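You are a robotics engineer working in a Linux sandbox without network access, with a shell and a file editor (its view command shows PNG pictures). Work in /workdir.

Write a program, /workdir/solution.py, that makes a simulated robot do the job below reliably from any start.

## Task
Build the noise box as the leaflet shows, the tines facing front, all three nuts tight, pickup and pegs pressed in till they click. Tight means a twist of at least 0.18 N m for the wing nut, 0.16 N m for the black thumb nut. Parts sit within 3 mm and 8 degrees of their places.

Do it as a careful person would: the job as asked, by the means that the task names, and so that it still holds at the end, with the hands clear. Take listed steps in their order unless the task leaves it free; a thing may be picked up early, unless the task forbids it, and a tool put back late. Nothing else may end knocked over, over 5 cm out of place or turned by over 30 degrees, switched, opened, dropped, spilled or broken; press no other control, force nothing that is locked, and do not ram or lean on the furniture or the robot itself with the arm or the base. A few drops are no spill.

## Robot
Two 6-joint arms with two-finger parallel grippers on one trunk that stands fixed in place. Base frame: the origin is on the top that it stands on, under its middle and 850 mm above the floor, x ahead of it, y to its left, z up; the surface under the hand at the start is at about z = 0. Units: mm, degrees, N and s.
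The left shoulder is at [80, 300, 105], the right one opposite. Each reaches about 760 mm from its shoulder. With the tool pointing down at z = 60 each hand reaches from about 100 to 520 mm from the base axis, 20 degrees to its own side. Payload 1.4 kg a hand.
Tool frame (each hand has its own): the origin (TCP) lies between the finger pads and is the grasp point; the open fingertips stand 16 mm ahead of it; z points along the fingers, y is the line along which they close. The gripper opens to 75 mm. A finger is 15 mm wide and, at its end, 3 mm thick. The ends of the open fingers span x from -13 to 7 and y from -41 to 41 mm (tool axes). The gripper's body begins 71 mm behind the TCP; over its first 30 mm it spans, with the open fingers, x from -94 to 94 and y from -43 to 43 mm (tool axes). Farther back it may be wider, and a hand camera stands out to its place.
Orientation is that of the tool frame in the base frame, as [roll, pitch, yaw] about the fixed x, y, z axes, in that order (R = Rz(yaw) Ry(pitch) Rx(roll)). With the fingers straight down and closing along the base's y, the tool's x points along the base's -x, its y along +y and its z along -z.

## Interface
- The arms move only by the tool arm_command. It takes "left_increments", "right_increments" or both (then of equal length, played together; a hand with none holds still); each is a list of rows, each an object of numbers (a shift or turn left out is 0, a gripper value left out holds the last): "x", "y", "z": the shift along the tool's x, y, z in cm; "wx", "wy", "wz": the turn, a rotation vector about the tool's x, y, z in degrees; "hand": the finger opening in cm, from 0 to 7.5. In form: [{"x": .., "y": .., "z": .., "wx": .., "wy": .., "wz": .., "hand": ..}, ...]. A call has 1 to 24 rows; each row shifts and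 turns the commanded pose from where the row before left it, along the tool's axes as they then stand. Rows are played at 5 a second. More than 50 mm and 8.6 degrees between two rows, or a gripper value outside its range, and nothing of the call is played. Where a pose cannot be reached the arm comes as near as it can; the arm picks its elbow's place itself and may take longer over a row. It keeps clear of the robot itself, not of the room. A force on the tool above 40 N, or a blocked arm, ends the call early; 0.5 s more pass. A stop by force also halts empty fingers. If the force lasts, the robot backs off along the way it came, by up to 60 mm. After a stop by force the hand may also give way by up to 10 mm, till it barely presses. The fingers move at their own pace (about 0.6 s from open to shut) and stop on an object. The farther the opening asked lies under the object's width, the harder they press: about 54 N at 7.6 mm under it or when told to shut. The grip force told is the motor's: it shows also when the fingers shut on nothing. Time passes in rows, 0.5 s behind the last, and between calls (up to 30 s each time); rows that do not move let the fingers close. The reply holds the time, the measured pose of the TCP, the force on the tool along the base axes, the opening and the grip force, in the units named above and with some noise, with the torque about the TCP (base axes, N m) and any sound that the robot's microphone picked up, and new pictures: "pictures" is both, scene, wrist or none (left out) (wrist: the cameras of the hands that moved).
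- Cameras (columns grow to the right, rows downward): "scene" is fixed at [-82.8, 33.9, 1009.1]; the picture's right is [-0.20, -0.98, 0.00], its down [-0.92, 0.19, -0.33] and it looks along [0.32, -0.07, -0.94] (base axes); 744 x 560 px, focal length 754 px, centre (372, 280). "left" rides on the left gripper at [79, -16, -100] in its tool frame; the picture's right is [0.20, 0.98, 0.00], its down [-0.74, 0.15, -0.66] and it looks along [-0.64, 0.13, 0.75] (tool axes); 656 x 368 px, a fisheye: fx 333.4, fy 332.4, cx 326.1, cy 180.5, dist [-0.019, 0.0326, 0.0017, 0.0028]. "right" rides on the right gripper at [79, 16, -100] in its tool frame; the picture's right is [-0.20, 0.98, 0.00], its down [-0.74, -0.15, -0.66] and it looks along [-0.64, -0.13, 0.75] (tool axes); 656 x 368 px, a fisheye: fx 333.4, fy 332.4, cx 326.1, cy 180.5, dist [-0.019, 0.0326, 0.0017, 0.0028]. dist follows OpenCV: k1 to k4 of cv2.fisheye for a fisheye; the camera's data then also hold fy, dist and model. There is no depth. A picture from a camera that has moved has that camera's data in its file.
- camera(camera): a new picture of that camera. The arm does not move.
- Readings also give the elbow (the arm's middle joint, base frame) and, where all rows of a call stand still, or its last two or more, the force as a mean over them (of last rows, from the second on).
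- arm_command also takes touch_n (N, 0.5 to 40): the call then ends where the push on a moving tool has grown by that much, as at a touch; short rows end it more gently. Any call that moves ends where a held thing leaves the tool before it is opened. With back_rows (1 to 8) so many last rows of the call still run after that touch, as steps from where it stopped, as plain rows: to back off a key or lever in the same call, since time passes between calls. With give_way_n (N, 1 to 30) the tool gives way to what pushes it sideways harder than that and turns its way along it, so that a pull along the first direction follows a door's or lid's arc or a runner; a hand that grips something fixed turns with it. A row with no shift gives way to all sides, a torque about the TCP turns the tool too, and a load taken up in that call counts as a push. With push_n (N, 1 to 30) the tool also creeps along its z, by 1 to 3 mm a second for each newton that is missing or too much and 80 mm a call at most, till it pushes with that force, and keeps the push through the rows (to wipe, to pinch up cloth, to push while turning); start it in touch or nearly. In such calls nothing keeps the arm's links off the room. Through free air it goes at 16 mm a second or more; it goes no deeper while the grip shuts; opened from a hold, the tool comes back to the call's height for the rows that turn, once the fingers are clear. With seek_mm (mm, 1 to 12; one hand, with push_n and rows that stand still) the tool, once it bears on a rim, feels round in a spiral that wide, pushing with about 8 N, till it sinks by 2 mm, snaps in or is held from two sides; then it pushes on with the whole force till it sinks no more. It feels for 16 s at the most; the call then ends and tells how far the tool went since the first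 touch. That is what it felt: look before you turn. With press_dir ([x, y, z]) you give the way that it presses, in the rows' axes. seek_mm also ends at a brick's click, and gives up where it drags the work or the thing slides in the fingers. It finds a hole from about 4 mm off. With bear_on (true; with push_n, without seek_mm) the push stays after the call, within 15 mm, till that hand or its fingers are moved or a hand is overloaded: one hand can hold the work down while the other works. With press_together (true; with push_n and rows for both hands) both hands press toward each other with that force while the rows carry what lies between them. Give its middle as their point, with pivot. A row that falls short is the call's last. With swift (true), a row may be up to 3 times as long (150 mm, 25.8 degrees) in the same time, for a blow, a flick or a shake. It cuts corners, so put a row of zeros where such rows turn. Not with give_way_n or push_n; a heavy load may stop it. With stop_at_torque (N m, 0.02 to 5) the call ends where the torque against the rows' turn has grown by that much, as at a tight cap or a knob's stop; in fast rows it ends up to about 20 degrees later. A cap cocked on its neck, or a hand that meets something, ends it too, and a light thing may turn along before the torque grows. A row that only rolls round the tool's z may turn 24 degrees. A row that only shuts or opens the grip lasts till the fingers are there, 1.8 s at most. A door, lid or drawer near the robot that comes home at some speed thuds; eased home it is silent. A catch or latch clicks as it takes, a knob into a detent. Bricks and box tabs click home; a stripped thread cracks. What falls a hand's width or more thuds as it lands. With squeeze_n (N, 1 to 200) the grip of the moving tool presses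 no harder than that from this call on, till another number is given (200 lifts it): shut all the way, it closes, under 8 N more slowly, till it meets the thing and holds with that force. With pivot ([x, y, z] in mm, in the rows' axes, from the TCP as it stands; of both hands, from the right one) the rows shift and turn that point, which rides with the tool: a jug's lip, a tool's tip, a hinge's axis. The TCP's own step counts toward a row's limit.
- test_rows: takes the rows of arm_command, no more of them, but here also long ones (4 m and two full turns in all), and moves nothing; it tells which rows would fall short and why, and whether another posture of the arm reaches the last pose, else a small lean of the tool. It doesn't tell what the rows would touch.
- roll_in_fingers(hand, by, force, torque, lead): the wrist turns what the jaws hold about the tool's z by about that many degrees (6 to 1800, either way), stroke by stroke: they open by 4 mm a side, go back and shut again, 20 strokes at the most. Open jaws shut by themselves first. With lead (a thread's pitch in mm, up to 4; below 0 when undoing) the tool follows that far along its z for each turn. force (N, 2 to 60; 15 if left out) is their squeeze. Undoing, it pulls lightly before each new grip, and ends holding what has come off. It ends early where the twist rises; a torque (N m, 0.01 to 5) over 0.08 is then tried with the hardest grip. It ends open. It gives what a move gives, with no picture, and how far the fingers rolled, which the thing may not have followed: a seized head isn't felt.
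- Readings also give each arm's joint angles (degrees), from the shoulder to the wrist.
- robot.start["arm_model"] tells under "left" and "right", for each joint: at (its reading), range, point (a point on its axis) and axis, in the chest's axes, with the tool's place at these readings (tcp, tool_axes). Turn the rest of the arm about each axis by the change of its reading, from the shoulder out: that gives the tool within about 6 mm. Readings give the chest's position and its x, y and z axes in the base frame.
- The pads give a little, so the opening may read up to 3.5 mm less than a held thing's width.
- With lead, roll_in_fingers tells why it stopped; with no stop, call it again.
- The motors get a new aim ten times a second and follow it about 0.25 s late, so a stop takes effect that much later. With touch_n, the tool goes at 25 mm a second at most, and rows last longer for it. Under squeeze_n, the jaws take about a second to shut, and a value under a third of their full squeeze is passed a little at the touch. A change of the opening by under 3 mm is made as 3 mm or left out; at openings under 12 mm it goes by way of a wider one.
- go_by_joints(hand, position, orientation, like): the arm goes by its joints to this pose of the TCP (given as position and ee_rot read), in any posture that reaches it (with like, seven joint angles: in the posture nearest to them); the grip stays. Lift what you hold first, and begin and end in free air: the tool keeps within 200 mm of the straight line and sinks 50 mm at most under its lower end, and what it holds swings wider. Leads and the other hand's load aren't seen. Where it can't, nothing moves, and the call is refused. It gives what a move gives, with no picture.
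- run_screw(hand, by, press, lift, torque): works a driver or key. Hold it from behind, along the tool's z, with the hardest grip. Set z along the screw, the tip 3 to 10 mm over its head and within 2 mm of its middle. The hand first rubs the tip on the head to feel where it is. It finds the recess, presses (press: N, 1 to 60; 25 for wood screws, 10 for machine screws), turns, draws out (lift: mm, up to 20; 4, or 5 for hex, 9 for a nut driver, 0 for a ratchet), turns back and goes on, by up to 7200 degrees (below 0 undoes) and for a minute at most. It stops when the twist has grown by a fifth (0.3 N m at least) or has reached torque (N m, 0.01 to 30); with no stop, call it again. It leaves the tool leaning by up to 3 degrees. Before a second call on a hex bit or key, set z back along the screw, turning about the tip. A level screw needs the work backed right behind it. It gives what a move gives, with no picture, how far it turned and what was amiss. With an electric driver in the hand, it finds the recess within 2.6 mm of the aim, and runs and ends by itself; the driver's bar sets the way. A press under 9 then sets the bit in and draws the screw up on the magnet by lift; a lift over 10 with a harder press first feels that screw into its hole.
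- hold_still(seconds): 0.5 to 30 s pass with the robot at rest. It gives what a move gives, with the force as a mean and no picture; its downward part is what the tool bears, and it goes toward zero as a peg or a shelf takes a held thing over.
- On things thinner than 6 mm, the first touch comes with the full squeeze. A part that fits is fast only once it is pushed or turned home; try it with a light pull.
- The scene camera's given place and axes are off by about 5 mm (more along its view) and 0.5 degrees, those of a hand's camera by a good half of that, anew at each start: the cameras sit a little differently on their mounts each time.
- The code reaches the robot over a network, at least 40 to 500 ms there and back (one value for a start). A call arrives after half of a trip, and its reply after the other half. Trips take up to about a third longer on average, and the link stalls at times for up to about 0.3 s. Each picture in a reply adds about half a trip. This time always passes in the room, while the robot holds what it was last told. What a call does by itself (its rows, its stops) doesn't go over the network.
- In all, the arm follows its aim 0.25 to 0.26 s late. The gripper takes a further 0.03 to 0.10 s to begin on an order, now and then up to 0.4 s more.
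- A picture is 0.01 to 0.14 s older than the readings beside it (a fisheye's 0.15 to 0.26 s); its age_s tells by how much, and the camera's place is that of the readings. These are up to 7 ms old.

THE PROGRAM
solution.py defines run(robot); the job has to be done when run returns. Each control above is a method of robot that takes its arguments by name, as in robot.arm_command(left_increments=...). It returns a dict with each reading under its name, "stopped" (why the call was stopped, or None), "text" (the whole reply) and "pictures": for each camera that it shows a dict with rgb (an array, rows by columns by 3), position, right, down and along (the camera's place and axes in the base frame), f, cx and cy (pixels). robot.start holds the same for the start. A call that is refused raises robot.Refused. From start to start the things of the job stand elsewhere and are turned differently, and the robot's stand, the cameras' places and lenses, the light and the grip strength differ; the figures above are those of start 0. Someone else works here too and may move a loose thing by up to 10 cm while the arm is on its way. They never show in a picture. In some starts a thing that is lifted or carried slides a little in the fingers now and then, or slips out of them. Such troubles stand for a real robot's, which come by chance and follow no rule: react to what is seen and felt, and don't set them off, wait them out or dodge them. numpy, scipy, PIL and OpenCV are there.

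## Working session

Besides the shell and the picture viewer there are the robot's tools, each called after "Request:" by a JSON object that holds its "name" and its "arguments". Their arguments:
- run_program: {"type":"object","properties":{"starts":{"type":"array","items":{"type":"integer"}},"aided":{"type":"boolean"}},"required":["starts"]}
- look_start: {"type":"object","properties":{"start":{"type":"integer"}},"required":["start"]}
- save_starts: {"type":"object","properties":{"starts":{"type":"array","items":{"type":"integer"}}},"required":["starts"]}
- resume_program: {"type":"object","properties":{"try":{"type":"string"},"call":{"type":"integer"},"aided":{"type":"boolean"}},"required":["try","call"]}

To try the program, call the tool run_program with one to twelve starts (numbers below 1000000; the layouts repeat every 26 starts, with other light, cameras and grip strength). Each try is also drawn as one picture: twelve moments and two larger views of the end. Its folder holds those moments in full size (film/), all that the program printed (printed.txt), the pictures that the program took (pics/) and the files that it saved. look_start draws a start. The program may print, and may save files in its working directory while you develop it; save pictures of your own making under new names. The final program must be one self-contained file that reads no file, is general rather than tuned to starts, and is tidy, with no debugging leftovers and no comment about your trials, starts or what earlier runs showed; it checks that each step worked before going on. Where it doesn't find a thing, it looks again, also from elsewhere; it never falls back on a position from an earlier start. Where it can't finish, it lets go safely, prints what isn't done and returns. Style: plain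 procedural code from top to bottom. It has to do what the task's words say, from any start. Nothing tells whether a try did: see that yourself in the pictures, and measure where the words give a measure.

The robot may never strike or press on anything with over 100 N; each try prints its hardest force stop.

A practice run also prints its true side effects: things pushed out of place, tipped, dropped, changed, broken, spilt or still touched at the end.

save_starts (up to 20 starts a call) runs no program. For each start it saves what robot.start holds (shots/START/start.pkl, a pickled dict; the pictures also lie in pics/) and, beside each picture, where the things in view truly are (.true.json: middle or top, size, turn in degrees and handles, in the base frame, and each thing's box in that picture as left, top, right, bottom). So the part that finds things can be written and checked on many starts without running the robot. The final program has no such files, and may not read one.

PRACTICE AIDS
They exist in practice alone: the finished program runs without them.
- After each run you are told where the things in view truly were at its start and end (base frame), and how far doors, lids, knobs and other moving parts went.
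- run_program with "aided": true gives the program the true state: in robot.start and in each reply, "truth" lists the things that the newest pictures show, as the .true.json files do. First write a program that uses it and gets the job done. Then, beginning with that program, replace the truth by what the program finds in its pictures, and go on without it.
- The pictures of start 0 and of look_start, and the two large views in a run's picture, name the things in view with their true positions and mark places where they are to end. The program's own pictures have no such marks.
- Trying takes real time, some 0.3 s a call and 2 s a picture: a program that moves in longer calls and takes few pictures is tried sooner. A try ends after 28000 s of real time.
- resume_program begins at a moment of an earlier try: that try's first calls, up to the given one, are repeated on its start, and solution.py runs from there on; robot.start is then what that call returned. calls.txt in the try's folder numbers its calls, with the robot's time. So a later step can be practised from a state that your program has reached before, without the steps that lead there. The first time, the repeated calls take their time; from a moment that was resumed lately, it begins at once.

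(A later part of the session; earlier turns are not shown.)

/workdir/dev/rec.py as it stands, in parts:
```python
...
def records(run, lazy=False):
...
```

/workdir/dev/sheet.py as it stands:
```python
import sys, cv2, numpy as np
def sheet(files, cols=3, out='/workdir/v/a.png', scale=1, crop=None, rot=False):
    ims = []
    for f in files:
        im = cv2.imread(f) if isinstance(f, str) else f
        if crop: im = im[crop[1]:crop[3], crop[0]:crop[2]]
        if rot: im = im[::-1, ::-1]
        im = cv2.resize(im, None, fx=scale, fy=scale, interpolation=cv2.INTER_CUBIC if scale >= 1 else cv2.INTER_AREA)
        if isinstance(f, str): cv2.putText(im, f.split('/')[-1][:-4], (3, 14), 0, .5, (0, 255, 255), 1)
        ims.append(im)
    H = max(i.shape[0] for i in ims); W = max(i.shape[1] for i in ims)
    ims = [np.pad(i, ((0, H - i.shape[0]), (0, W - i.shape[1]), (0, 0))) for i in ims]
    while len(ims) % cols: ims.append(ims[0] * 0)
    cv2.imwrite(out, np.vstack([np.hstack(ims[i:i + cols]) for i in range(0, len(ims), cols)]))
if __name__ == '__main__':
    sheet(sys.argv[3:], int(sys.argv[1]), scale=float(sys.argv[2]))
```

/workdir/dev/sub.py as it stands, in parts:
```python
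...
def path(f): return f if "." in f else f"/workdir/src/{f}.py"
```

Request:
{"name": "run_program", "arguments": {"starts": [4,6,11,20], "aided": true}}

```text
start 4: the program ran to its end; ended at 1042 s after 620 calls; force stops 0; side effects: none; picture: runs/025_start4/film.png
truly, at the start (base frame, mm): noise box body middle [199.0, -18.0, 55.0], turned -83.0 degrees; walnut bridge middle [397.0, -292.0, 5.0], turned -68.0 degrees; tine comb middle [391.0, 135.0, 5.0], turned -97.0 degrees; long black sleeve middle [146.0, -232.0, 15.0], turned -80.0 degrees; large bell middle [215.0, -334.0, 12.0], turned -102.0 degrees; short white sleeve middle [360.0, -95.0, 11.0], turned -84.0 degrees; small bell middle [327.0, -314.0, 10.0], turned -74.0 degrees; wing nut middle [350.0, 27.0, 9.0], turned -17.0 degrees; wing nut middle [344.0, -41.0, 9.0], turned -18.0 degrees; orange pickup middle [393.0, -148.0, 11.0], turned -69.0 degrees; black thumb nut middle [218.0, -255.0, 5.0], turned -87.0 degrees; short spring peg middle [247.0, 237.0, 36.0], turned -89.0 degrees; long spring peg middle [291.0, 281.0, 50.0], turned -89.0 degrees; red tone peg middle [203.0, 280.0, 35.0], turned -89.0 degrees; yellow tone peg middle [291.0, 237.0, 43.0], turned -89.0 degrees; green tone peg middle [203.0, 236.0, 51.0], turned -89.0 degrees
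truly, at the end (base frame, mm): noise box body middle [199.0, -18.0, 55.0], turned -83.0 degrees; walnut bridge middle [397.0, -292.0, 5.0], turned -68.0 degrees; tine comb middle [391.0, 135.0, 5.0], turned -97.0 degrees; long black sleeve middle [146.0, -232.0, 15.0], turned -80.0 degrees; large bell middle [215.0, -334.0, 12.0], turned -102.0 degrees; short white sleeve middle [360.0, -95.0, 11.0], turned -84.0 degrees; small bell middle [327.0, -314.0, 10.0], turned -74.0 degrees; wing nut middle [350.0, 27.0, 9.0], turned -17.0 degrees; wing nut middle [344.0, -41.0, 9.0], turned -18.0 degrees; orange pickup middle [170.0, -35.0, 44.0], turned -18.0 degrees; black thumb nut middle [218.0, -255.0, 5.0], turned -87.0 degrees; short spring peg middle [258.0, -64.0, 61.0], turned -155.0 degrees; long spring peg middle [290.0, 281.0, 50.0], turned -90.0 degrees; red tone peg middle [240.0, 96.0, 60.0], turned 38.0 degrees; yellow tone peg middle [244.0, 62.0, 68.0], turned -113.0 degrees; green tone peg middle [248.0, 28.0, 76.0], turned -157.0 degrees
short spring: the short spring does not go on
long spring: the long spring cannot be fitted as it is held
long spring: the long spring cannot be fitted as it is held
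long spring: the box is not seen
GAVE UP long spring 619
orange  33.0 0; short s 31.0 0; long sp 6.0 0; red ton 31.0 0; yellow  31.0 0; green t 31.0 0;

start 6: the program ran to its end; ended at 743 s after 369 calls; force stops 0; side effects: none; picture: runs/025_start6/film.png
truly, at the start (base frame, mm): noise box body middle [272.0, 15.0, 55.0], turned -90.0 degrees; walnut bridge middle [431.0, -280.0, 5.0], turned -90.0 degrees; tine comb middle [449.0, 58.0, 5.0], turned -89.0 degrees; long black sleeve middle [264.0, -177.0, 15.0], turned -119.0 degrees; large bell middle [166.0, -298.0, 12.0], turned -84.0 degrees; short white sleeve middle [196.0, -204.0, 11.0], turned -65.0 degrees; small bell middle [338.0, -284.0, 10.0], turned -104.0 degrees; wing nut middle [402.0, -33.0, 9.0], turned -7.0 degrees; wing nut middle [463.0, -25.0, 9.0], turned 36.0 degrees; orange pickup middle [383.0, -163.0, 11.0], turned -70.0 degrees; black thumb nut middle [272.0, -279.0, 5.0], turned -130.0 degrees; short spring peg middle [363.0, 203.0, 36.0], turned -75.0 degrees; long spring peg middle [392.0, 258.0, 51.0], turned -75.0 degrees; red tone peg middle [309.0, 234.0, 35.0], turned -75.0 degrees; yellow tone peg middle [406.0, 214.0, 43.0], turned -75.0 degrees; green tone peg middle [321.0, 191.0, 51.0], turned -75.0 degrees
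truly, at the end (base frame, mm): noise box body middle [272.0, 15.0, 55.0], turned -90.0 degrees; walnut bridge middle [431.0, -280.0, 5.0], turned -90.0 degrees; tine comb middle [449.0, 58.0, 5.0], turned -89.0 degrees; long black sleeve middle [264.0, -177.0, 15.0], turned -119.0 degrees; large bell middle [166.0, -298.0, 12.0], turned -84.0 degrees; short white sleeve middle [196.0, -204.0, 11.0], turned -65.0 degrees; small bell middle [338.0, -284.0, 10.0], turned -104.0 degrees; wing nut middle [402.0, -33.0, 9.0], turned -7.0 degrees; wing nut middle [463.0, -25.0, 9.0], turned 36.0 degrees; orange pickup middle [242.0, 1.0, 44.0], turned -13.0 degrees; black thumb nut middle [272.0, -279.0, 5.0], turned -130.0 degrees; short spring peg middle [326.0, -38.0, 61.0], turned -121.0 degrees; long spring peg middle [394.0, 256.0, 50.0], turned -80.0 degrees; red tone peg middle [326.0, 122.0, 60.0], turned -108.0 degrees; yellow tone peg middle [326.0, 88.0, 68.0], turned -63.0 degrees; green tone peg middle [326.0, 54.0, 76.0], turned -137.0 degrees
long spring: the stand is not found
long spring: the box is not seen
long spring: the box is not seen
GAVE UP long spring 368
orange  33.0 0; short s 31.0 1; long sp 6.0 0; red ton 31.0 0; yellow  31.0 0; green t 31.0 0;

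start 11: the program crashed; ended at 442 s after 249 calls; force stops 0; side effects: nb long is still touched; picture: runs/025_start11/film.png
truly, at the start (base frame, mm): noise box body middle [196.0, -32.0, 55.0], turned -114.0 degrees; walnut bridge middle [397.0, -288.0, 5.0], turned -89.0 degrees; tine comb middle [412.0, 116.0, 5.0], turned -106.0 degrees; long black sleeve middle [190.0, -226.0, 15.0], turned -94.0 degrees; large bell middle [159.0, -315.0, 12.0], turned -71.0 degrees; short white sleeve middle [365.0, -145.0, 11.0], turned -94.0 degrees; small bell middle [251.0, -272.0, 10.0], turned -89.0 degrees; wing nut middle [430.0, -27.0, 9.0], turned -23.0 degrees; wing nut middle [397.0, -87.0, 9.0], turned 8.0 degrees; orange pickup middle [394.0, -187.0, 11.0], turned -98.0 degrees; black thumb nut middle [338.0, -227.0, 5.0], turned -115.0 degrees; short spring peg middle [282.0, 193.0, 36.0], turned -75.0 degrees; long spring peg middle [313.0, 247.0, 50.0], turned -75.0 degrees; red tone peg middle [228.0, 224.0, 35.0], turned -75.0 degrees; yellow tone peg middle [324.0, 204.0, 43.0], turned -75.0 degrees; green tone peg middle [239.0, 181.0, 51.0], turned -75.0 degrees
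truly, at the end (base frame, mm): noise box body middle [196.0, -32.0, 55.0], turned -114.0 degrees; walnut bridge middle [397.0, -288.0, 5.0], turned -89.0 degrees; tine comb middle [412.0, 116.0, 5.0], turned -106.0 degrees; long black sleeve middle [190.0, -226.0, 15.0], turned -94.0 degrees; large bell middle [159.0, -315.0, 12.0], turned -71.0 degrees; short white sleeve middle [365.0, -145.0, 11.0], turned -94.0 degrees; small bell middle [251.0, -272.0, 10.0], turned -89.0 degrees; wing nut middle [430.0, -27.0, 9.0], turned -23.0 degrees; wing nut middle [397.0, -87.0, 9.0], turned 8.0 degrees; orange pickup middle [163.0, -33.0, 44.0], turned -31.0 degrees; black thumb nut middle [338.0, -227.0, 5.0], turned -115.0 degrees; short spring peg middle [225.0, -102.0, 61.0], turned -140.0 degrees; long spring peg middle [203.0, -153.0, 104.0], turned -129.0 degrees; red tone peg middle [289.0, 45.0, 60.0], turned -115.0 degrees; yellow tone peg middle [275.0, 14.0, 68.0], turned -158.0 degrees; green tone peg middle [262.0, -17.0, 76.0], turned -144.0 degrees
long spring: the box is not seen
long spring: the long spring cannot be lifted
long spring: the long spring cannot be lifted
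Traceback (most recent call last):
  File "/workdir/dev/exp10.py", line 7, in run
    if not lib.attempt(name): print('GAVE UP', name, R.n); break
           ~~~~~~~~~~~^^^^^^
  File "/workdir/dev/lib.py", line 1751, in attempt
    recover(name, keep=False)
    ~~~~~~~^^^^^^^^^^^^^^^^^^
  File "/workdir/dev/lib.py", line 1733, in recover
    put_back(hand)
    ~~~~~~~~^^^^^^
  File "/workdir/dev/lib.py", line 1714, in put_back
    lift(hand)
    ~~~~^^^^^^
  File "/workdir/dev/lib.py", line 1467, in lift
    need(glide(hand, shift(0, 0, height) @ true_tool(hand)), f'the {name} cannot be lifted')
    ~~~~^^^^^^^^^^^^^^^^^^^^^^^^^^^^^^^^^^^^^^^^^^^^^^^^^^^^^^^^^^^^^^^^^^^^^^^^^^^^^^^^^^^^
  File "/workdir/dev/dbg.py", line 59, in need_
    nd(done, c)
    ~~^^^^^^^^^
  File "/workdir/dev/lib.py", line 1293, in need
    raise RuntimeError(complaint)
RuntimeError: the long spring cannot be lifted

start 20: the program crashed; ended at 429 s after 241 calls; force stops 0; side effects: nb long is still touched; picture: runs/025_start20/film.png
truly, at the start (base frame, mm): noise box body middle [260.0, -48.0, 55.0], turned -84.0 degrees; walnut bridge middle [380.0, -339.0, 5.0], turned -56.0 degrees; tine comb middle [422.0, 91.0, 5.0], turned -74.0 degrees; long black sleeve middle [265.0, -250.0, 15.0], turned -85.0 degrees; large bell middle [164.0, -262.0, 12.0], turned -61.0 degrees; short white sleeve middle [234.0, -217.0, 11.0], turned -67.0 degrees; small bell middle [276.0, -354.0, 10.0], turned -99.0 degrees; wing nut middle [393.0, -143.0, 9.0], turned -10.0 degrees; wing nut middle [455.0, -37.0, 9.0], turned 2.0 degrees; orange pickup middle [453.0, -136.0, 11.0], turned -107.0 degrees; black thumb nut middle [356.0, -227.0, 5.0], turned -74.0 degrees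; short spring peg middle [232.0, 163.0, 36.0], turned -108.0 degrees; long spring peg middle [287.0, 192.0, 50.0], turned -108.0 degrees; red tone peg middle [204.0, 219.0, 35.0], turned -108.0 degrees; yellow tone peg middle [274.0, 150.0, 43.0], turned -108.0 degrees; green tone peg middle [190.0, 177.0, 51.0], turned -108.0 degrees
truly, at the end (base frame, mm): noise box body middle [260.0, -48.0, 55.0], turned -84.0 degrees; walnut bridge middle [380.0, -339.0, 5.0], turned -56.0 degrees; tine comb middle [422.0, 91.0, 5.0], turned -74.0 degrees; long black sleeve middle [265.0, -250.0, 15.0], turned -85.0 degrees; large bell middle [164.0, -262.0, 12.0], turned -61.0 degrees; short white sleeve middle [234.0, -217.0, 11.0], turned -67.0 degrees; small bell middle [276.0, -354.0, 10.0], turned -99.0 degrees; wing nut middle [393.0, -143.0, 9.0], turned -10.0 degrees; wing nut middle [455.0, -37.0, 9.0], turned 2.0 degrees; orange pickup middle [232.0, -65.0, 44.0], turned -84.0 degrees; black thumb nut middle [356.0, -227.0, 5.0], turned -74.0 degrees; short spring peg middle [320.0, -94.0, 61.0], turned -114.0 degrees; long spring peg middle [324.0, -135.0, 97.0], turned -143.0 degrees; red tone peg middle [301.0, 66.0, 60.0], turned 171.0 degrees; yellow tone peg middle [305.0, 32.0, 68.0], turned -143.0 degrees; green tone peg middle [309.0, -2.0, 76.0], turned -110.0 degrees
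long spring: the box is not seen
long spring: the long spring cannot be lifted
long spring: the long spring cannot be lifted
Traceback (most recent call last):
  File "/workdir/dev/exp10.py", line 7, in run
    if not lib.attempt(name): print('GAVE UP', name, R.n); break
           ~~~~~~~~~~~^^^^^^
  File "/workdir/dev/lib.py", line 1751, in attempt
    recover(name, keep=False)
    ~~~~~~~^^^^^^^^^^^^^^^^^^
  File "/workdir/dev/lib.py", line 1733, in recover
    put_back(hand)
    ~~~~~~~~^^^^^^
  File "/workdir/dev/lib.py", line 1714, in put_back
    lift(hand)
    ~~~~^^^^^^
  File "/workdir/dev/lib.py", line 1467, in lift
    need(glide(hand, shift(0, 0, height) @ true_tool(hand)), f'the {name} cannot be lifted')
    ~~~~^^^^^^^^^^^^^^^^^^^^^^^^^^^^^^^^^^^^^^^^^^^^^^^^^^^^^^^^^^^^^^^^^^^^^^^^^^^^^^^^^^^^
  File "/workdir/dev/dbg.py", line 59, in need_
    nd(done, c)
    ~~^^^^^^^^^
  File "/workdir/dev/lib.py", line 1293, in need
    raise RuntimeError(complaint)
RuntimeError: the long spring cannot be lifted
```

```bash
cd /workdir; for s in 4 6 11 20; do echo == $s; grep -n "TROUBLE\|STATE\|SOUND\|PLAN\|bear" runs/025_start$s/log.txt | cut -d: -f2- | cut -c1-110 | awk '/bear/{printf "%s ", $4; next} /SOUND/{printf "SNAP "; next} /STATE/{printf "\n%s %s ", $1, $2; next} {printf "%s | ", substr($0, index($0,$3))}'; echo; done; tail -22 runs/025_start11/log.txt | cut -c1-150
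```

```text
== 4

[36 73s] PLAN pickup ('right', 'tilt 0') | 12 SNAP 20 
[68 124s] PLAN red peg ('left', 'tilt -8') | PLAN red peg ('left', 'tilt -16') | SNAP 12 
[108 211s] PLAN yellow peg ('left', 'tilt 0') | 12 SNAP 20 
[142 268s] PLAN green peg ('left', 'tilt 8') | SNAP 12 
[175 320s] PLAN blue peg ('left', 'tilt 8') | 5 SNAP 12 
[208 376s] PLAN short spring ('left', 'tilt 8') | 5 5 5 5 5 5 TROUBLE the short spring does not go on | 5 5 12 SNAP 20 
[558 935s] PLAN long spring ('left', 'tilt 16') | TROUBLE the long spring cannot be fitted as it is held | TROUBLE the long spring cannot be fitted as it is held | PLAN long spring ('left', 'tilt 16') | TROUBLE the box is not seen | 
== 6

[32 77s] PLAN pickup ('right', 'tilt 0') | 12 SNAP 20 
[86 169s] PLAN red peg ('left', 'tilt 24') | SNAP 12 
[116 227s] PLAN yellow peg ('left', 'tilt 8') | SNAP 12 
[148 284s] PLAN green peg ('left', 'tilt 8') | SNAP 12 
[178 338s] PLAN blue peg ('left', 'tilt 16') | 5 12 SNAP 20 
[213 404s] PLAN short spring ('left', 'tilt 8') | 12 SNAP 20 
[243 458s] PLAN long spring ('left', 'tilt 16') | TROUBLE the stand is not found | PLAN long spring ('left', 'tilt 16') | TROUBLE the box is not seen | PLAN long spring ('left', 'tilt 24') | TROUBLE the box is not seen | 
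== 11

[32 71s] PLAN pickup ('right', 'tilt 0') | 12 SNAP 20 
[67 126s] PLAN red peg ('left', 'tilt 24') | SNAP 12 
[98 181s] PLAN yellow peg ('left', 'tilt 0') | 5 12 SNAP 20 
[132 239s] PLAN green peg ('left', 'tilt 8') | 5 SNAP 12 
[159 287s] PLAN blue peg ('left', 'tilt 16') | 5 12 SNAP 20 
[197 353s] PLAN short spring ('left', 'tilt 8') | 5 12 SNAP 20 
[229 409s] PLAN long spring ('left', 'tilt 16') | TROUBLE the box is not seen | TROUBLE the long spring cannot be lifted | TROUBLE the long spring cannot be lifted | TROUBLE the long spring cannot be lifted | 
== 20

[33 75s] PLAN pickup ('right', 'tilt 8') | 12 SNAP 20 
[70 135s] PLAN red peg ('left', 'tilt -8') | SNAP 12 
[99 187s] PLAN yellow peg ('left', 'tilt 0') | 5 SNAP 12 
[130 240s] PLAN green peg ('left', 'tilt 8') | 5 SNAP 12 
[158 288s] PLAN blue peg ('left', 'tilt 16') | 5 SNAP 12 
[188 339s] PLAN short spring ('left', 'tilt 16') | 5 12 SNAP 20 
[221 396s] PLAN long spring ('left', 'tilt 24') | TROUBLE the box is not seen | TROUBLE the long spring cannot be lifted | TROUBLE the long spring cannot be lifted | TROUBLE the long spring cannot be lifted | 
[229 409s] STATE 229 before long spring
[229 409s] PLAN long spring ('left', 'tilt 16')
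[232 418s]  travel left True [303.0 248.5 152.0]
[233 418s]   notice leaflet [468.6 -78.6 -0.0] moved 13
[233 418s]   see long spring True 0.66/0.64 61 [0.2 0.7 -1.3 -0.0 0.1 -0.0]
[235 422s]   see long spring True 0.79/0.78 95 [0.2 0.6 -0.9 -0.0 0.1 -0.0]
[236 425s]  glide True [-0.0 0.1 -2.3 0.1 0.2 0.0]
[237 425s]   see long spring True 0.81/0.71 109 [0.6 0.6 -1.3 -0.1 0.1 -0.0]
[238 427s]  settle True 1 [0.2 0.3 -0.6 0.0 -0.9 0.1]
[239 427s]   see long spring True 0.84/0.76 113 [0.0 0.3 -0.9 -0.1 0.2 -0.0]
[242 431s]  glide True [2.4 -0.2 2.5 -0.1 -0.6 0.0]
[243 431s]   load True 0.69/0.71 79 [0.2 0.8 0.5 0.7 -0.2 0.0] rel [-401.1 -66.3 -6.6 -3.0 0.4 38.8] open 15.1 F [0.0 -0.3 -0.8]
[243 431s]  turn 345
[244 438s]  travel left True [198.3 -145.2 144.7]
[245 438s]   load True 0.56/0.64 64 [0.3 0.4 0.0 0.3 -0.2 0.0] rel [5.2 2.9 24.7 0.5 -1.0 -0.5] open 15.1 F [0.2 -0.9 0.5]
[245 438s] TROUBLE the box is not seen
[247 440s]  glide False [0.0 0.0 24.0 0.0 0.0 0.0]
[247 440s] TROUBLE the long spring cannot be lifted
[248 441s]  glide False [0.0 0.0 24.0 0.0 0.0 0.0]
[248 441s] TROUBLE the long spring cannot be lifted
[249 441s]  glide False [0.0 0.0 24.0 0.0 0.0 0.0]
[249 441s] TROUBLE the long spring cannot be lifted
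```

```bash
cd /workdir && sed -n '/STATE 208/,$p' runs/025_start4/log.txt | grep -v "see box True" | cut -c1-150 | head -60; echo ...; sed -n '/STATE 558/,$p' runs/025_start4/log.txt | cut -c1-150 | head -60; echo; sed -n '/STATE 243/,$p' runs/025_start6/log.txt | cut -c1-150 | head -14
```

```text
[208 376s] STATE 208 before short spring
[208 376s] PLAN short spring ('left', 'tilt 8')
[211 384s]  travel left True [237.4 236.5 121.3]
[212 384s]   notice 
[212 384s]   see short spring True 0.64/0.81 61 [0.8 0.1 -0.6 0.0 -0.0 -0.0]
[214 388s]   see short spring True 0.73/0.85 84 [-0.4 0.0 0.4 0.0 -0.0 0.0]
[215 390s]  glide True [-0.5 0.3 0.1 -0.0 -0.2 -0.3]
[216 390s]   see short spring True 0.73/0.85 94 [-0.4 -0.4 0.5 -0.0 -0.0 0.0]
[217 393s]  settle True 1 [-0.3 0.2 -0.8 -0.3 -0.5 0.0]
[218 393s]   see short spring True 0.78/0.89 101 [0.1 0.4 0.2 -0.0 -0.1 0.0]
[221 397s]  glide True [0.2 0.1 0.7 0.1 0.2 -0.0]
[222 397s]   load True 0.65/0.55 61 [-0.0 -0.9 -0.0 -0.9 0.3 0.0] rel [-300.4 22.0 -1.6 -0.6 0.2 -6.4] open 14.7 F [-0.1 0.2 -1.1]
[222 397s]  turn 315
[224 405s]  travel left True [252.8 -62.2 117.4]
[225 405s]   load True 0.59/0.51 56 [0.1 -0.0 -0.0 -0.0 -0.1 0.0] rel [-3.2 0.7 25.7 0.1 -0.6 0.1] open 14.7 F [0.4 1.1 -1.5]
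[226 407s]  settle True 1 [-0.4 0.3 -1.3 -1.2 -0.3 0.7]
[227 407s]   load True 0.61/0.54 58 [-0.1 -0.1 -0.0 -0.1 0.0 -0.0] rel [0.6 1.3 20.2 0.1 0.3 -0.8] open 14.7 F [-0.9 0.4 -0.7]
[235 422s]  settle False 8 [0.1 0.5 -1.4 -1.4 0.0 -1.6]
[236 422s]   load True 0.62/0.51 58 [-0.2 -0.2 -0.0 -0.1 0.1 -0.0] rel [0.4 0.6 17.2 -0.3 0.9 1.6] open 14.7 F [1.1 -1.1 1.5]
[237 426s]  dip 15.2 True
[238 426s]   load True 0.56/0.45 53 [-0.1 -0.1 -0.0 -0.1 0.1 -0.0] rel [0.4 0.7 14.2 -0.7 1.2 1.5] open 14.7 F [-2.1 3.2 3.1]
[239 430s]  bear 5 True [-0.2 0.9 -12.8 0.5 0.9 -0.5] F [0.3 -2.2 6.0]
[240 430s]   load True 0.61/0.53 58 [-0.0 -0.1 -0.0 -0.1 0.0 -0.0] rel [0.2 0.3 12.9 0.9 0.2 0.6] open 14.7 F [0.3 -2.2 6.0]
[241 432s]  dip -6.1 True
[242 432s]   load True 0.62/0.54 59 [-0.0 -0.1 -0.0 -0.1 0.0 -0.0] rel [0.2 0.4 13.8 0.9 0.2 0.6] open 14.7 F [0.8 -2.5 -2.9]
[244 436s]  settle True 2 [0.3 -0.7 2.7 -0.4 0.4 -0.7]
[245 436s]   load True 0.64/0.55 61 [-0.0 0.0 0.0 -0.0 0.0 -0.0] rel [0.1 0.2 16.0 1.1 0.2 0.7] open 14.7 F [0.7 0.0 -1.2]
[246 439s]  dip 14.0 True
[247 439s]   load True 0.61/0.52 58 [-0.1 0.0 0.0 0.0 0.0 -0.0] rel [0.2 0.3 14.6 0.9 0.4 0.6] open 14.7 F [-1.2 3.3 2.9]
[248 444s]  bear 5 True [0.0 0.6 -13.1 0.5 1.0 -0.5] F [0.2 -2.6 6.2]
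[249 444s]   load True 0.60/0.51 57 [-0.0 0.0 0.0 0.0 -0.0 -0.0] rel [0.2 0.4 13.2 1.1 0.2 0.5] open 14.7 F [0.2 -2.6 6.2]
[250 446s]  dip -5.8 True
[251 446s]   load True 0.56/0.46 53 [0.0 -0.0 -0.0 -0.0 -0.0 0.0] rel [0.2 0.4 14.1 1.2 0.1 0.5] open 14.7 F [1.9 -3.6 -1.6]
[253 450s]  settle True 2 [0.1 -0.1 3.1 -0.3 0.5 -0.5]
[254 450s]   load True 0.62/0.53 59 [0.0 0.0 0.0 0.0 -0.0 -0.0] rel [0.1 0.1 15.7 1.3 0.1 0.5] open 14.7 F [-0.9 1.6 -2.3]
[255 453s]  dip 13.7 True
[256 453s]   load True 0.64/0.55 61 [-0.0 -0.0 -0.0 -0.0 0.0 -0.0] rel [0.5 0.4 14.2 1.1 0.2 0.5] open 14.7 F [-2.2 4.1 3.0]
[257 457s]  bear 5 True [0.3 0.8 -13.3 0.6 0.9 -0.4] F [-0.6 -0.2 4.7]
[258 457s]   load True 0.60/0.52 57 [0.0 -0.0 -0.0 -0.0 -0.0 -0.0] rel [0.4 0.3 13.5 1.1 0.0 0.5] open 14.7 F [-0.6 -0.2 4.7]
[259 459s]  dip -5.5 True
[260 459s]   load True 0.60/0.50 57 [0.0 -0.0 -0.0 -0.0 -0.0 0.0] rel [0.2 0.3 14.5 1.1 -0.0 0.5] open 14.7 F [-0.3 0.3 -2.4]
[266 471s]  settle True 6 [0.7 -1.4 2.0 -0.1 0.5 -1.9]
[267 471s]   load True 0.58/0.49 55 [-0.1 0.0 0.0 0.0 0.0 -0.0] rel [0.2 0.1 16.8 1.4 -0.0 1.8] open 14.7 F [0.2 0.4 -2.6]
[275 486s]  settle False 8 [0.8 -1.5 2.0 -0.1 0.6 -1.9]
[276 486s]   load True 0.62/0.53 59 [-0.1 -0.0 -0.0 -0.0 0.0 -0.0] rel [0.2 0.1 16.9 1.5 -0.0 1.9] open 14.7 F [0.7 0.4 0.4]
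[277 488s]  settle True 1 [0.1 -0.3 -1.7 0.5 0.9 -1.9]
[278 488s]   load True 0.64/0.55 61 [0.0 0.1 0.0 0.0 -0.0 -0.0] rel [1.0 1.7 20.9 2.2 -0.3 1.9] open 14.7 F [0.4 0.3 -0.3]
[279 490s]  settle True 1 [0.1 -0.2 -1.0 0.5 0.8 0.3]
[280 490s]   load True 0.61/0.53 58 [-0.1 -0.2 -0.0 -0.1 0.1 -0.0] rel [0.6 0.8 17.1 1.5 -0.1 -0.3] open 14.7 F [-0.4 2.0 -1.3]
[287 504s]  settle True 7 [0.2 -0.4 -1.2 0.4 0.6 3.7]
[288 504s]   load True 0.67/0.59 64 [-0.1 -0.2 -0.0 -0.2 0.1 -0.0] rel [0.5 0.6 17.1 1.2 -0.1 -3.7] open 14.7 F [-0.7 0.9 -0.2]
[293 514s]  settle True 5 [0.2 -0.5 -1.0 0.1 0.5 3.7]
[294 514s]   load True 0.64/0.56 61 [-0.1 -0.1 -0.0 -0.1 0.0 -0.0] rel [0.5 0.6 17.0 1.0 -0.1 -3.8] open 14.7 F [0.0 1.0 -0.3]
[302 530s]  settle False 8 [0.3 -0.6 -1.4 -0.1 0.5 1.5]
[303 530s]   load True 0.61/0.51 58 [-0.1 -0.1 -0.0 -0.0 0.0 -0.0] rel [0.5 0.5 17.5 1.0 0.1 -1.5] open 14.7 F [0.1 -0.2 0.5]
[308 540s]  settle True 5 [0.1 -0.5 -1.0 -0.2 0.3 6.0]
[309 540s]   load True 0.62/0.55 59 [0.0 -0.0 0.0 -0.0 0.0 0.0] rel [0.6 0.6 17.0 0.7 -0.0 -6.0] open 14.7 F [-0.4 0.7 1.1]
[310 543s]  dip 15.0 True
[311 543s]   load True 0.66/0.58 63 [-0.0 -0.0 -0.0 -0.0 0.0 -0.0] rel [0.8 0.7 16.1 0.4 0.0 -6.1] open 14.7 F [-1.6 3.6 3.0]
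[312 548s]  bear 5 True [0.4 1.3 -12.8 0.6 0.7 1.3] F [0.7 -1.1 6.3]
...
[558 935s] STATE 558 before long spring
[558 935s] PLAN long spring ('left', 'tilt 16')
[561 944s]  travel left True [278.1 280.0 150.0]
[562 944s]   notice 
[562 944s]   see long spring True 0.74/0.69 64 [0.2 -0.5 0.5 0.0 0.0 -0.0]
[564 947s]   see long spring True 0.76/0.71 101 [-0.7 0.8 -0.9 0.1 0.2 0.0]
[565 950s]  glide True [0.1 -0.6 0.1 -0.2 -0.1 0.1]
[566 950s]   see long spring True 0.80/0.68 121 [-0.2 0.3 0.1 0.1 0.2 0.0]
[567 952s]  settle True 1 [-0.3 0.4 -0.1 0.0 -0.4 -0.3]
[568 952s]   see long spring True 0.82/0.71 127 [-0.3 0.9 -0.1 0.0 0.1 0.0]
[571 956s]  glide True [1.0 0.1 1.2 -0.1 -0.5 -0.0]
[572 956s]   load True 0.75/0.73 92 [-0.2 0.9 -0.8 -0.1 0.3 0.0] rel [-388.2 68.7 -1.7 2.4 0.1 -6.0] open 15.0 F [1.1 0.0 -0.5]
[572 956s]  turn None
[572 956s] TROUBLE the long spring cannot be fitted as it is held
[575 961s]  glide True [1.7 0.1 0.9 -0.0 -0.3 0.0]
[576 961s]   load True 0.83/0.78 101 [-0.0 0.1 -0.0 0.0 0.0 0.0] rel [-388.4 66.4 21.2 2.2 0.2 -6.0] open 15.0 F [-1.8 0.0 0.0]
[576 961s]  turn None
[576 961s] TROUBLE the long spring cannot be fitted as it is held
[578 965s]  glide True [0.4 0.2 2.2 -0.0 -0.5 -0.0]
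[579 967s]  travel left True [280.4 278.5 116.0]
[583 974s]  settle True 4 [0.4 0.0 -0.8 -0.3 -1.6 0.5]
[584 977s]  glide True [0.2 -0.3 -2.1 -0.2 0.2 0.3]
[587 984s]  travel left True [274.7 295.6 341.3]
[588 985s] PLAN long spring ('left', 'tilt 16')
[591 991s]  travel left True [278.7 282.2 149.9]
[592 991s]   notice 
[592 991s]   see long spring True 0.60/0.63 54 [-0.5 -1.0 2.3 0.0 0.0 -0.0]
[594 995s]   see box True 0.86/1.51 134 [-0.2 -0.5 -1.2 -0.1 -0.0 0.0]
[594 995s]   see long spring True 0.77/0.78 103 [0.4 1.5 -1.2 0.0 0.0 0.0]
[595 998s]  glide True [0.1 -0.0 0.2 0.2 -0.3 -0.3]
[596 998s]   see box True 0.83/1.49 125 [0.8 0.6 -0.0 0.0 -0.3 0.0]
[596 998s]   see long spring True 0.73/0.81 115 [-0.1 0.6 -0.4 -0.2 0.2 0.0]
[598 1002s]  settle True 2 [-0.7 0.3 -0.2 -0.1 -1.0 0.1]
[599 1002s]   see box True 0.88/1.55 134 [0.7 0.3 -0.0 0.0 -0.2 -0.1]
[599 1002s]   see long spring True 0.81/0.81 125 [0.2 1.0 -0.2 0.0 0.1 -0.0]
[601 1004s]   see box True 0.83/1.50 128 [0.7 0.1 -0.2 -0.0 -0.2 -0.0]
[602 1006s]  glide True [2.0 -0.0 3.0 -0.1 -0.8 -0.0]
[603 1006s]   see box True 0.78/1.41 125 [0.4 0.3 -0.2 0.1 -0.3 -0.1]
[603 1006s]   load True 0.65/0.65 79 [0.5 1.9 0.0 1.3 -0.4 0.0] rel [-388.4 67.9 -4.3 0.2 -0.7 -6.3] open 15.0 F [-0.3 0.4 -1.3]
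[603 1006s]  turn 315
[604 1012s]  travel left True [253.2 -111.6 149.3]
[605 1012s]   load True 0.68/0.75 82 [0.0 0.3 0.0 0.2 -0.0 0.0] rel [2.9 2.1 30.3 1.1 -0.9 -0.6] open 15.0 F [-1.9 2.5 -2.4]
[605 1012s] TROUBLE the box is not seen
[607 1016s]  glide True [0.5 -0.6 -2.4 0.3 0.1 0.0]
[608 1021s]  travel left True [276.6 282.5 119.3]
[614 1031s]  settle True 6 [-0.4 0.1 0.8 -0.4 -0.1 -1.0]
[615 1034s]  glide True [-0.8 1.3 -1.5 -0.0 0.2 0.4]
[618 1041s]  travel left True [274.8 295.3 341.3]

[243 458s] STATE 243 before long spring
[243 458s] PLAN long spring ('left', 'tilt 16')
[246 467s]  travel left True [387.9 263.2 147.1]
[247 467s]   notice leaflet [506.6 32.6 0.0] moved 7
[247 467s]   see long spring False 0.34/0.43 34 [0.1 0.9 -3.0 -0.0 0.0 -0.0]
[250 473s]  travel left True [313.3 223.1 150.2]
[252 475s]   notice 
[254 481s]  travel left True [309.8 209.7 150.5]
[255 481s]   notice 
[256 486s]  travel left True [277.0 296.0 347.9]
[258 491s]  travel right True [360.0 -282.3 140.6]
[260 493s]   notice 
[262 499s]  travel right True [159.6 -280.6 144.9]
[263 499s]   see box True 0.91/1.29 340 [-0.7 -1.0 0.6 0.1 -0.3 0.1]
```

```bash
cd /workdir && python3 dev/show.py 025_start11 3 500 233 239 239r 243 245 245w && cp v/a.png v/b.png && python3 dev/show.py 025_start4 4 380 218 218r 222 222r 228 228r 234 234r
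```

```text
no fit at 228
no fit at 228
no fit at 234
no fit at 234
```

View /workdir/v/b.png

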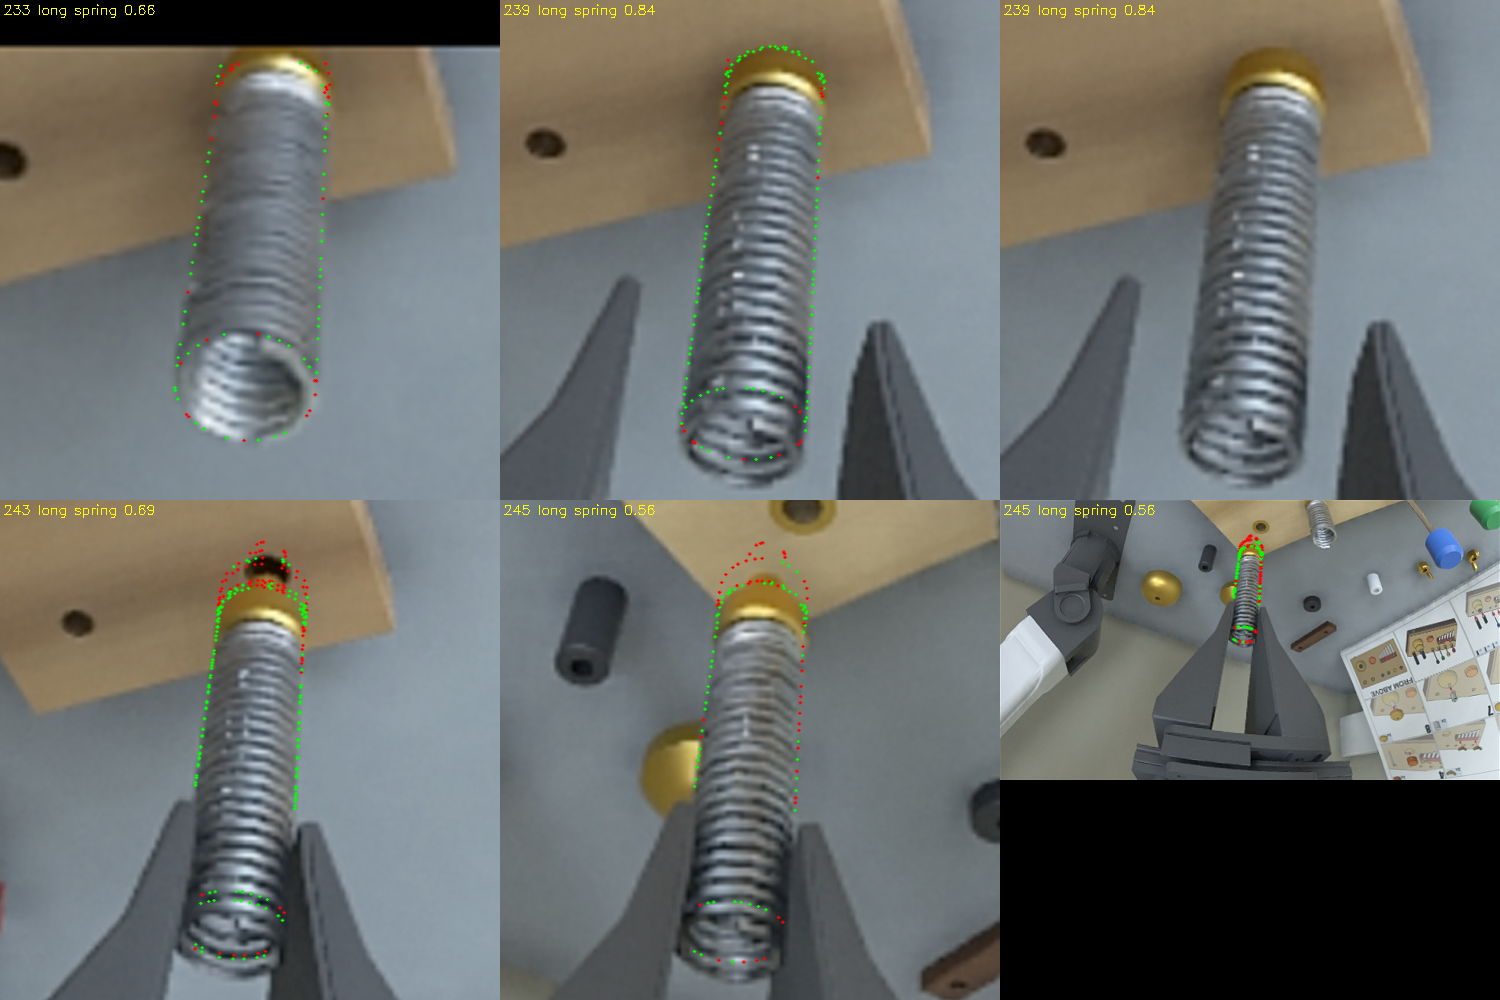

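```bash
cd /workdir && python3 dev/show.py 025_start4 4 380 218 218r 222 222r 236 236r 238 238r 240 240r 247w 256r && python3 - <<'E'
import sys; sys.path.insert(0,'dev')
from rec import *
R=[r for r in records('025_start4') if r[0]!='mark']
for n in (218,222,236,238,240,247,249,256,258,311,550,553,556):
    print(n,[ (t['centre'],t['size'],t['foot_top_z'],t['tilt']) for t in R[n][2].get('truth',[]) if 'spring' in t['name'] or 'box' in t['name']])
E
sed -n '/TROUBLE the short/,/STATE 558/p' runs/025_start4/log.txt | grep -v "see box True" | cut -c1-150 | tail -32
```

```text
218 [([199.0, -18.0, 55.0], [260.0, 160.0, 110.0], [0.0, 110.0], 0), ([247.0, 237.0, 36.0], [17.0, 17.0, 60.0], [6.0, 66.0], 0), ([291.0, 281.0, 50.0], [17.0, 17.0, 88.0], [6.0, 94.0], 0)]
222 [([199.0, -18.0, 55.0], [260.0, 160.0, 110.0], [0.0, 110.0], 0), ([246.0, 237.0, 49.0], [17.0, 17.0, 60.0], [19.0, 80.0], 1), ([291.0, 281.0, 50.0], [17.0, 17.0, 88.0], [6.0, 94.0], 0)]
236 [([199.0, -18.0, 55.0], [260.0, 160.0, 110.0], [0.0, 110.0], 0), ([258.0, -64.0, 69.0], [17.0, 17.0, 60.0], [39.0, 99.0], 2), ([291.0, 281.0, 50.0], [17.0, 17.0, 88.0], [6.0, 94.0], 0)]
238 [([199.0, -18.0, 55.0], [260.0, 160.0, 110.0], [0.0, 110.0], 0), ([258.0, -64.0, 67.0], [17.0, 17.0, 60.0], [36.0, 97.0], 2), ([291.0, 281.0, 50.0], [17.0, 17.0, 88.0], [6.0, 94.0], 0)]
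240 [([199.0, -18.0, 55.0], [260.0, 160.0, 110.0], [0.0, 110.0], 0), ([258.0, -64.0, 65.0], [17.0, 17.0, 60.0], [35.0, 95.0], 0), ([291.0, 281.0, 50.0], [17.0, 17.0, 88.0], [6.0, 94.0], 0)]
247 [([199.0, -18.0, 55.0], [260.0, 160.0, 110.0], [0.0, 110.0], 0), ([258.0, -63.0, 67.0], [17.0, 17.0, 60.0], [37.0, 97.0], 0), ([291.0, 281.0, 50.0], [17.0, 17.0, 88.0], [6.0, 94.0], 0)]
249 [([199.0, -18.0, 55.0], [260.0, 160.0, 110.0], [0.0, 110.0], 0), ([258.0, -63.0, 65.0], [17.0, 17.0, 60.0], [35.0, 95.0], 1), ([291.0, 281.0, 50.0], [17.0, 17.0, 88.0], [6.0, 94.0], 0)]
256 [([199.0, -18.0, 55.0], [260.0, 160.0, 110.0], [0.0, 110.0], 0), ([258.0, -63.0, 67.0], [17.0, 17.0, 60.0], [37.0, 97.0], 1), ([291.0, 281.0, 50.0], [17.0, 17.0, 88.0], [6.0, 94.0], 0)]
258 [([199.0, -18.0, 55.0], [260.0, 160.0, 110.0], [0.0, 110.0], 0), ([258.0, -63.0, 66.0], [17.0, 17.0, 60.0], [36.0, 96.0], 1), ([291.0, 281.0, 50.0], [17.0, 17.0, 88.0], [6.0, 94.0], 0)]
311 [([199.0, -18.0, 55.0], [260.0, 160.0, 110.0], [0.0, 110.0], 0), ([258.0, -64.0, 69.0], [17.0, 17.0, 60.0], [39.0, 99.0], 1), ([291.0, 281.0, 50.0], [17.0, 17.0, 88.0], [6.0, 94.0], 0)]
550 [([199.0, -18.0, 55.0], [260.0, 160.0, 110.0], [0.0, 110.0], 0), ([258.0, -63.0, 69.0], [17.0, 17.0, 60.0], [39.0, 100.0], 1), ([291.0, 281.0, 50.0], [17.0, 17.0, 88.0], [6.0, 94.0], 0)]
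553 [([199.0, -18.0, 55.0], [260.0, 160.0, 110.0], [0.0, 110.0], 0), ([258.0, -64.0, 65.0], [17.0, 17.0, 60.0], [35.0, 95.0], 1), ([291.0, 281.0, 50.0], [17.0, 17.0, 88.0], [6.0, 94.0], 0)]
556 [([199.0, -18.0, 55.0], [260.0, 160.0, 110.0], [0.0, 110.0], 0), ([258.0, -64.0, 61.0], [17.0, 17.0, 60.0], [31.0, 91.0], 0), ([291.0, 281.0, 50.0], [17.0, 17.0, 88.0], [6.0, 94.0], 0)]
[503 846s]   load True 0.67/0.67 35 [-0.0 -0.1 -0.0 -0.0 0.0 0.0] rel [0.7 1.1 17.1 -0.3 -0.3 5.3] open 14.7 F [-0.7 -0.6 0.2]
[511 860s]  settle False 8 [0.5 0.5 -1.2 -0.8 -0.8 -2.9]
[512 860s]   load True 0.71/0.67 41 [0.0 0.0 0.0 0.0 -0.0 -0.0] rel [0.8 1.1 17.2 -0.3 -0.4 2.8] open 14.7 F [-0.7 1.5 0.0]
[520 874s]  settle False 8 [0.2 0.4 -1.0 -1.0 -0.7 -5.3]
[521 874s]   load True 0.69/0.69 37 [-0.0 -0.1 0.0 -0.1 0.0 -0.0] rel [0.6 1.0 16.9 -0.5 -0.2 5.2] open 14.7 F [-1.3 0.4 -0.5]
[522 877s]  dip 14.9 True
[523 877s]   load True 0.63/0.64 33 [-0.0 -0.0 0.0 -0.0 0.0 -0.0] rel [0.7 1.0 16.4 -0.6 -0.2 5.2] open 14.7 F [-0.9 2.6 2.6]
[524 881s]  bear 5 True [0.2 1.1 -12.8 1.0 0.2 -0.8] F [0.1 -0.7 3.8]
[525 881s]   load True 0.53/0.53 24 [-0.1 -0.0 -0.0 -0.0 0.1 -0.0] rel [0.7 0.7 13.0 1.0 -0.1 0.9] open 14.7 F [0.1 -0.7 3.8]
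[526 884s]  dip -6.0 True
[527 884s]   load True 0.62/0.61 28 [-0.0 -0.0 0.0 -0.0 0.0 -0.0] rel [0.6 0.9 13.8 1.1 -0.1 0.9] open 14.7 F [0.9 -0.2 -1.9]
[528 886s]  settle True 1 [1.0 0.5 2.0 0.2 -0.1 -3.0]
[529 886s]   load True 0.88/0.94 29 [-0.5 -1.7 -0.5 -2.0 0.7 0.0] rel [1.1 0.8 7.9 2.0 -0.8 3.0] open 14.7 F [1.5 -1.1 -0.5]
[532 893s]  settle True 3 [-0.5 0.2 -1.4 1.3 0.1 -4.5]
[533 893s]   load True 0.76/0.87 50 [0.0 -0.1 -0.0 -0.1 -0.0 0.0] rel [-1.1 1.0 20.2 2.5 -0.2 4.5] open 14.7 F [0.1 -0.5 -0.7]
[541 908s]  settle False 8 [1.3 0.4 1.1 1.2 -0.6 -0.6]
[542 908s]   load True 0.75/0.80 44 [0.1 0.1 0.0 0.0 -0.0 -0.0] rel [1.5 -0.1 14.5 1.6 -1.0 0.5] open 14.7 F [0.6 -1.5 0.0]
[544 912s]  settle True 2 [-0.3 0.0 -0.9 1.3 -0.1 0.4]
[545 912s]   load True 0.71/0.76 50 [-0.1 -0.2 -0.0 -0.1 0.1 0.0] rel [-1.1 -0.1 16.6 1.8 -0.4 -0.4] open 14.7 F [0.2 -0.8 -1.2]
[546 914s]  settle True 1 [-0.3 -0.1 0.7 1.0 -0.2 0.4]
[547 914s]   load True 0.79/0.83 54 [-0.1 -0.1 0.0 -0.1 0.1 0.0] rel [-0.8 -0.2 15.0 1.5 -0.4 -0.4] open 14.7 F [-0.4 0.1 0.1]
[548 917s]  dip 13.0 True
[549 917s]   load True 0.75/0.75 49 [-0.1 -0.1 0.0 -0.1 0.1 0.0] rel [-0.8 -0.8 10.8 0.9 -0.5 -0.4] open 14.7 F [-1.0 -0.1 2.7]
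[550 922s]  bear 5 True [0.3 -0.1 -8.4 1.1 -0.1 0.4] F [0.3 0.0 2.9]
[551 922s]   load True 0.80/0.80 45 [-0.0 0.1 0.0 0.1 0.0 -0.0] rel [0.4 -0.2 8.4 1.1 -0.4 -0.4] open 14.7 F [0.3 0.0 2.9]
[552 926s]  bear 12 True [0.7 0.1 -4.1 0.8 -0.2 0.5] F [-0.8 1.4 -1.9]
[553 926s]   load True 0.77/0.80 43 [-0.1 0.0 0.0 -0.0 0.1 -0.0] rel [0.4 -0.2 4.2 0.6 -0.4 -0.4] open 14.7 F [-0.8 1.4 -1.9]
[554 931s] SOUND heard: snap F [-1.0 2.4 -3.2] [0.4 1.1 -0.3]
[554 931s]  bear 20 True [0.3 -0.2 -0.2 0.3 -0.3 0.4] F [-1.0 2.4 -3.2]
[555 931s]   load True 0.87/0.91 48 [0.1 0.2 0.0 0.1 0.0 0.0] rel [0.2 -0.4 0.1 0.2 -0.3 -0.4] open 14.7 F [-1.0 2.4 -3.2]
[558 935s]   mounted short spring True 0.72/1.01 69 z -0.7 yaw -75
[558 935s] STATE 558 before long spring
```

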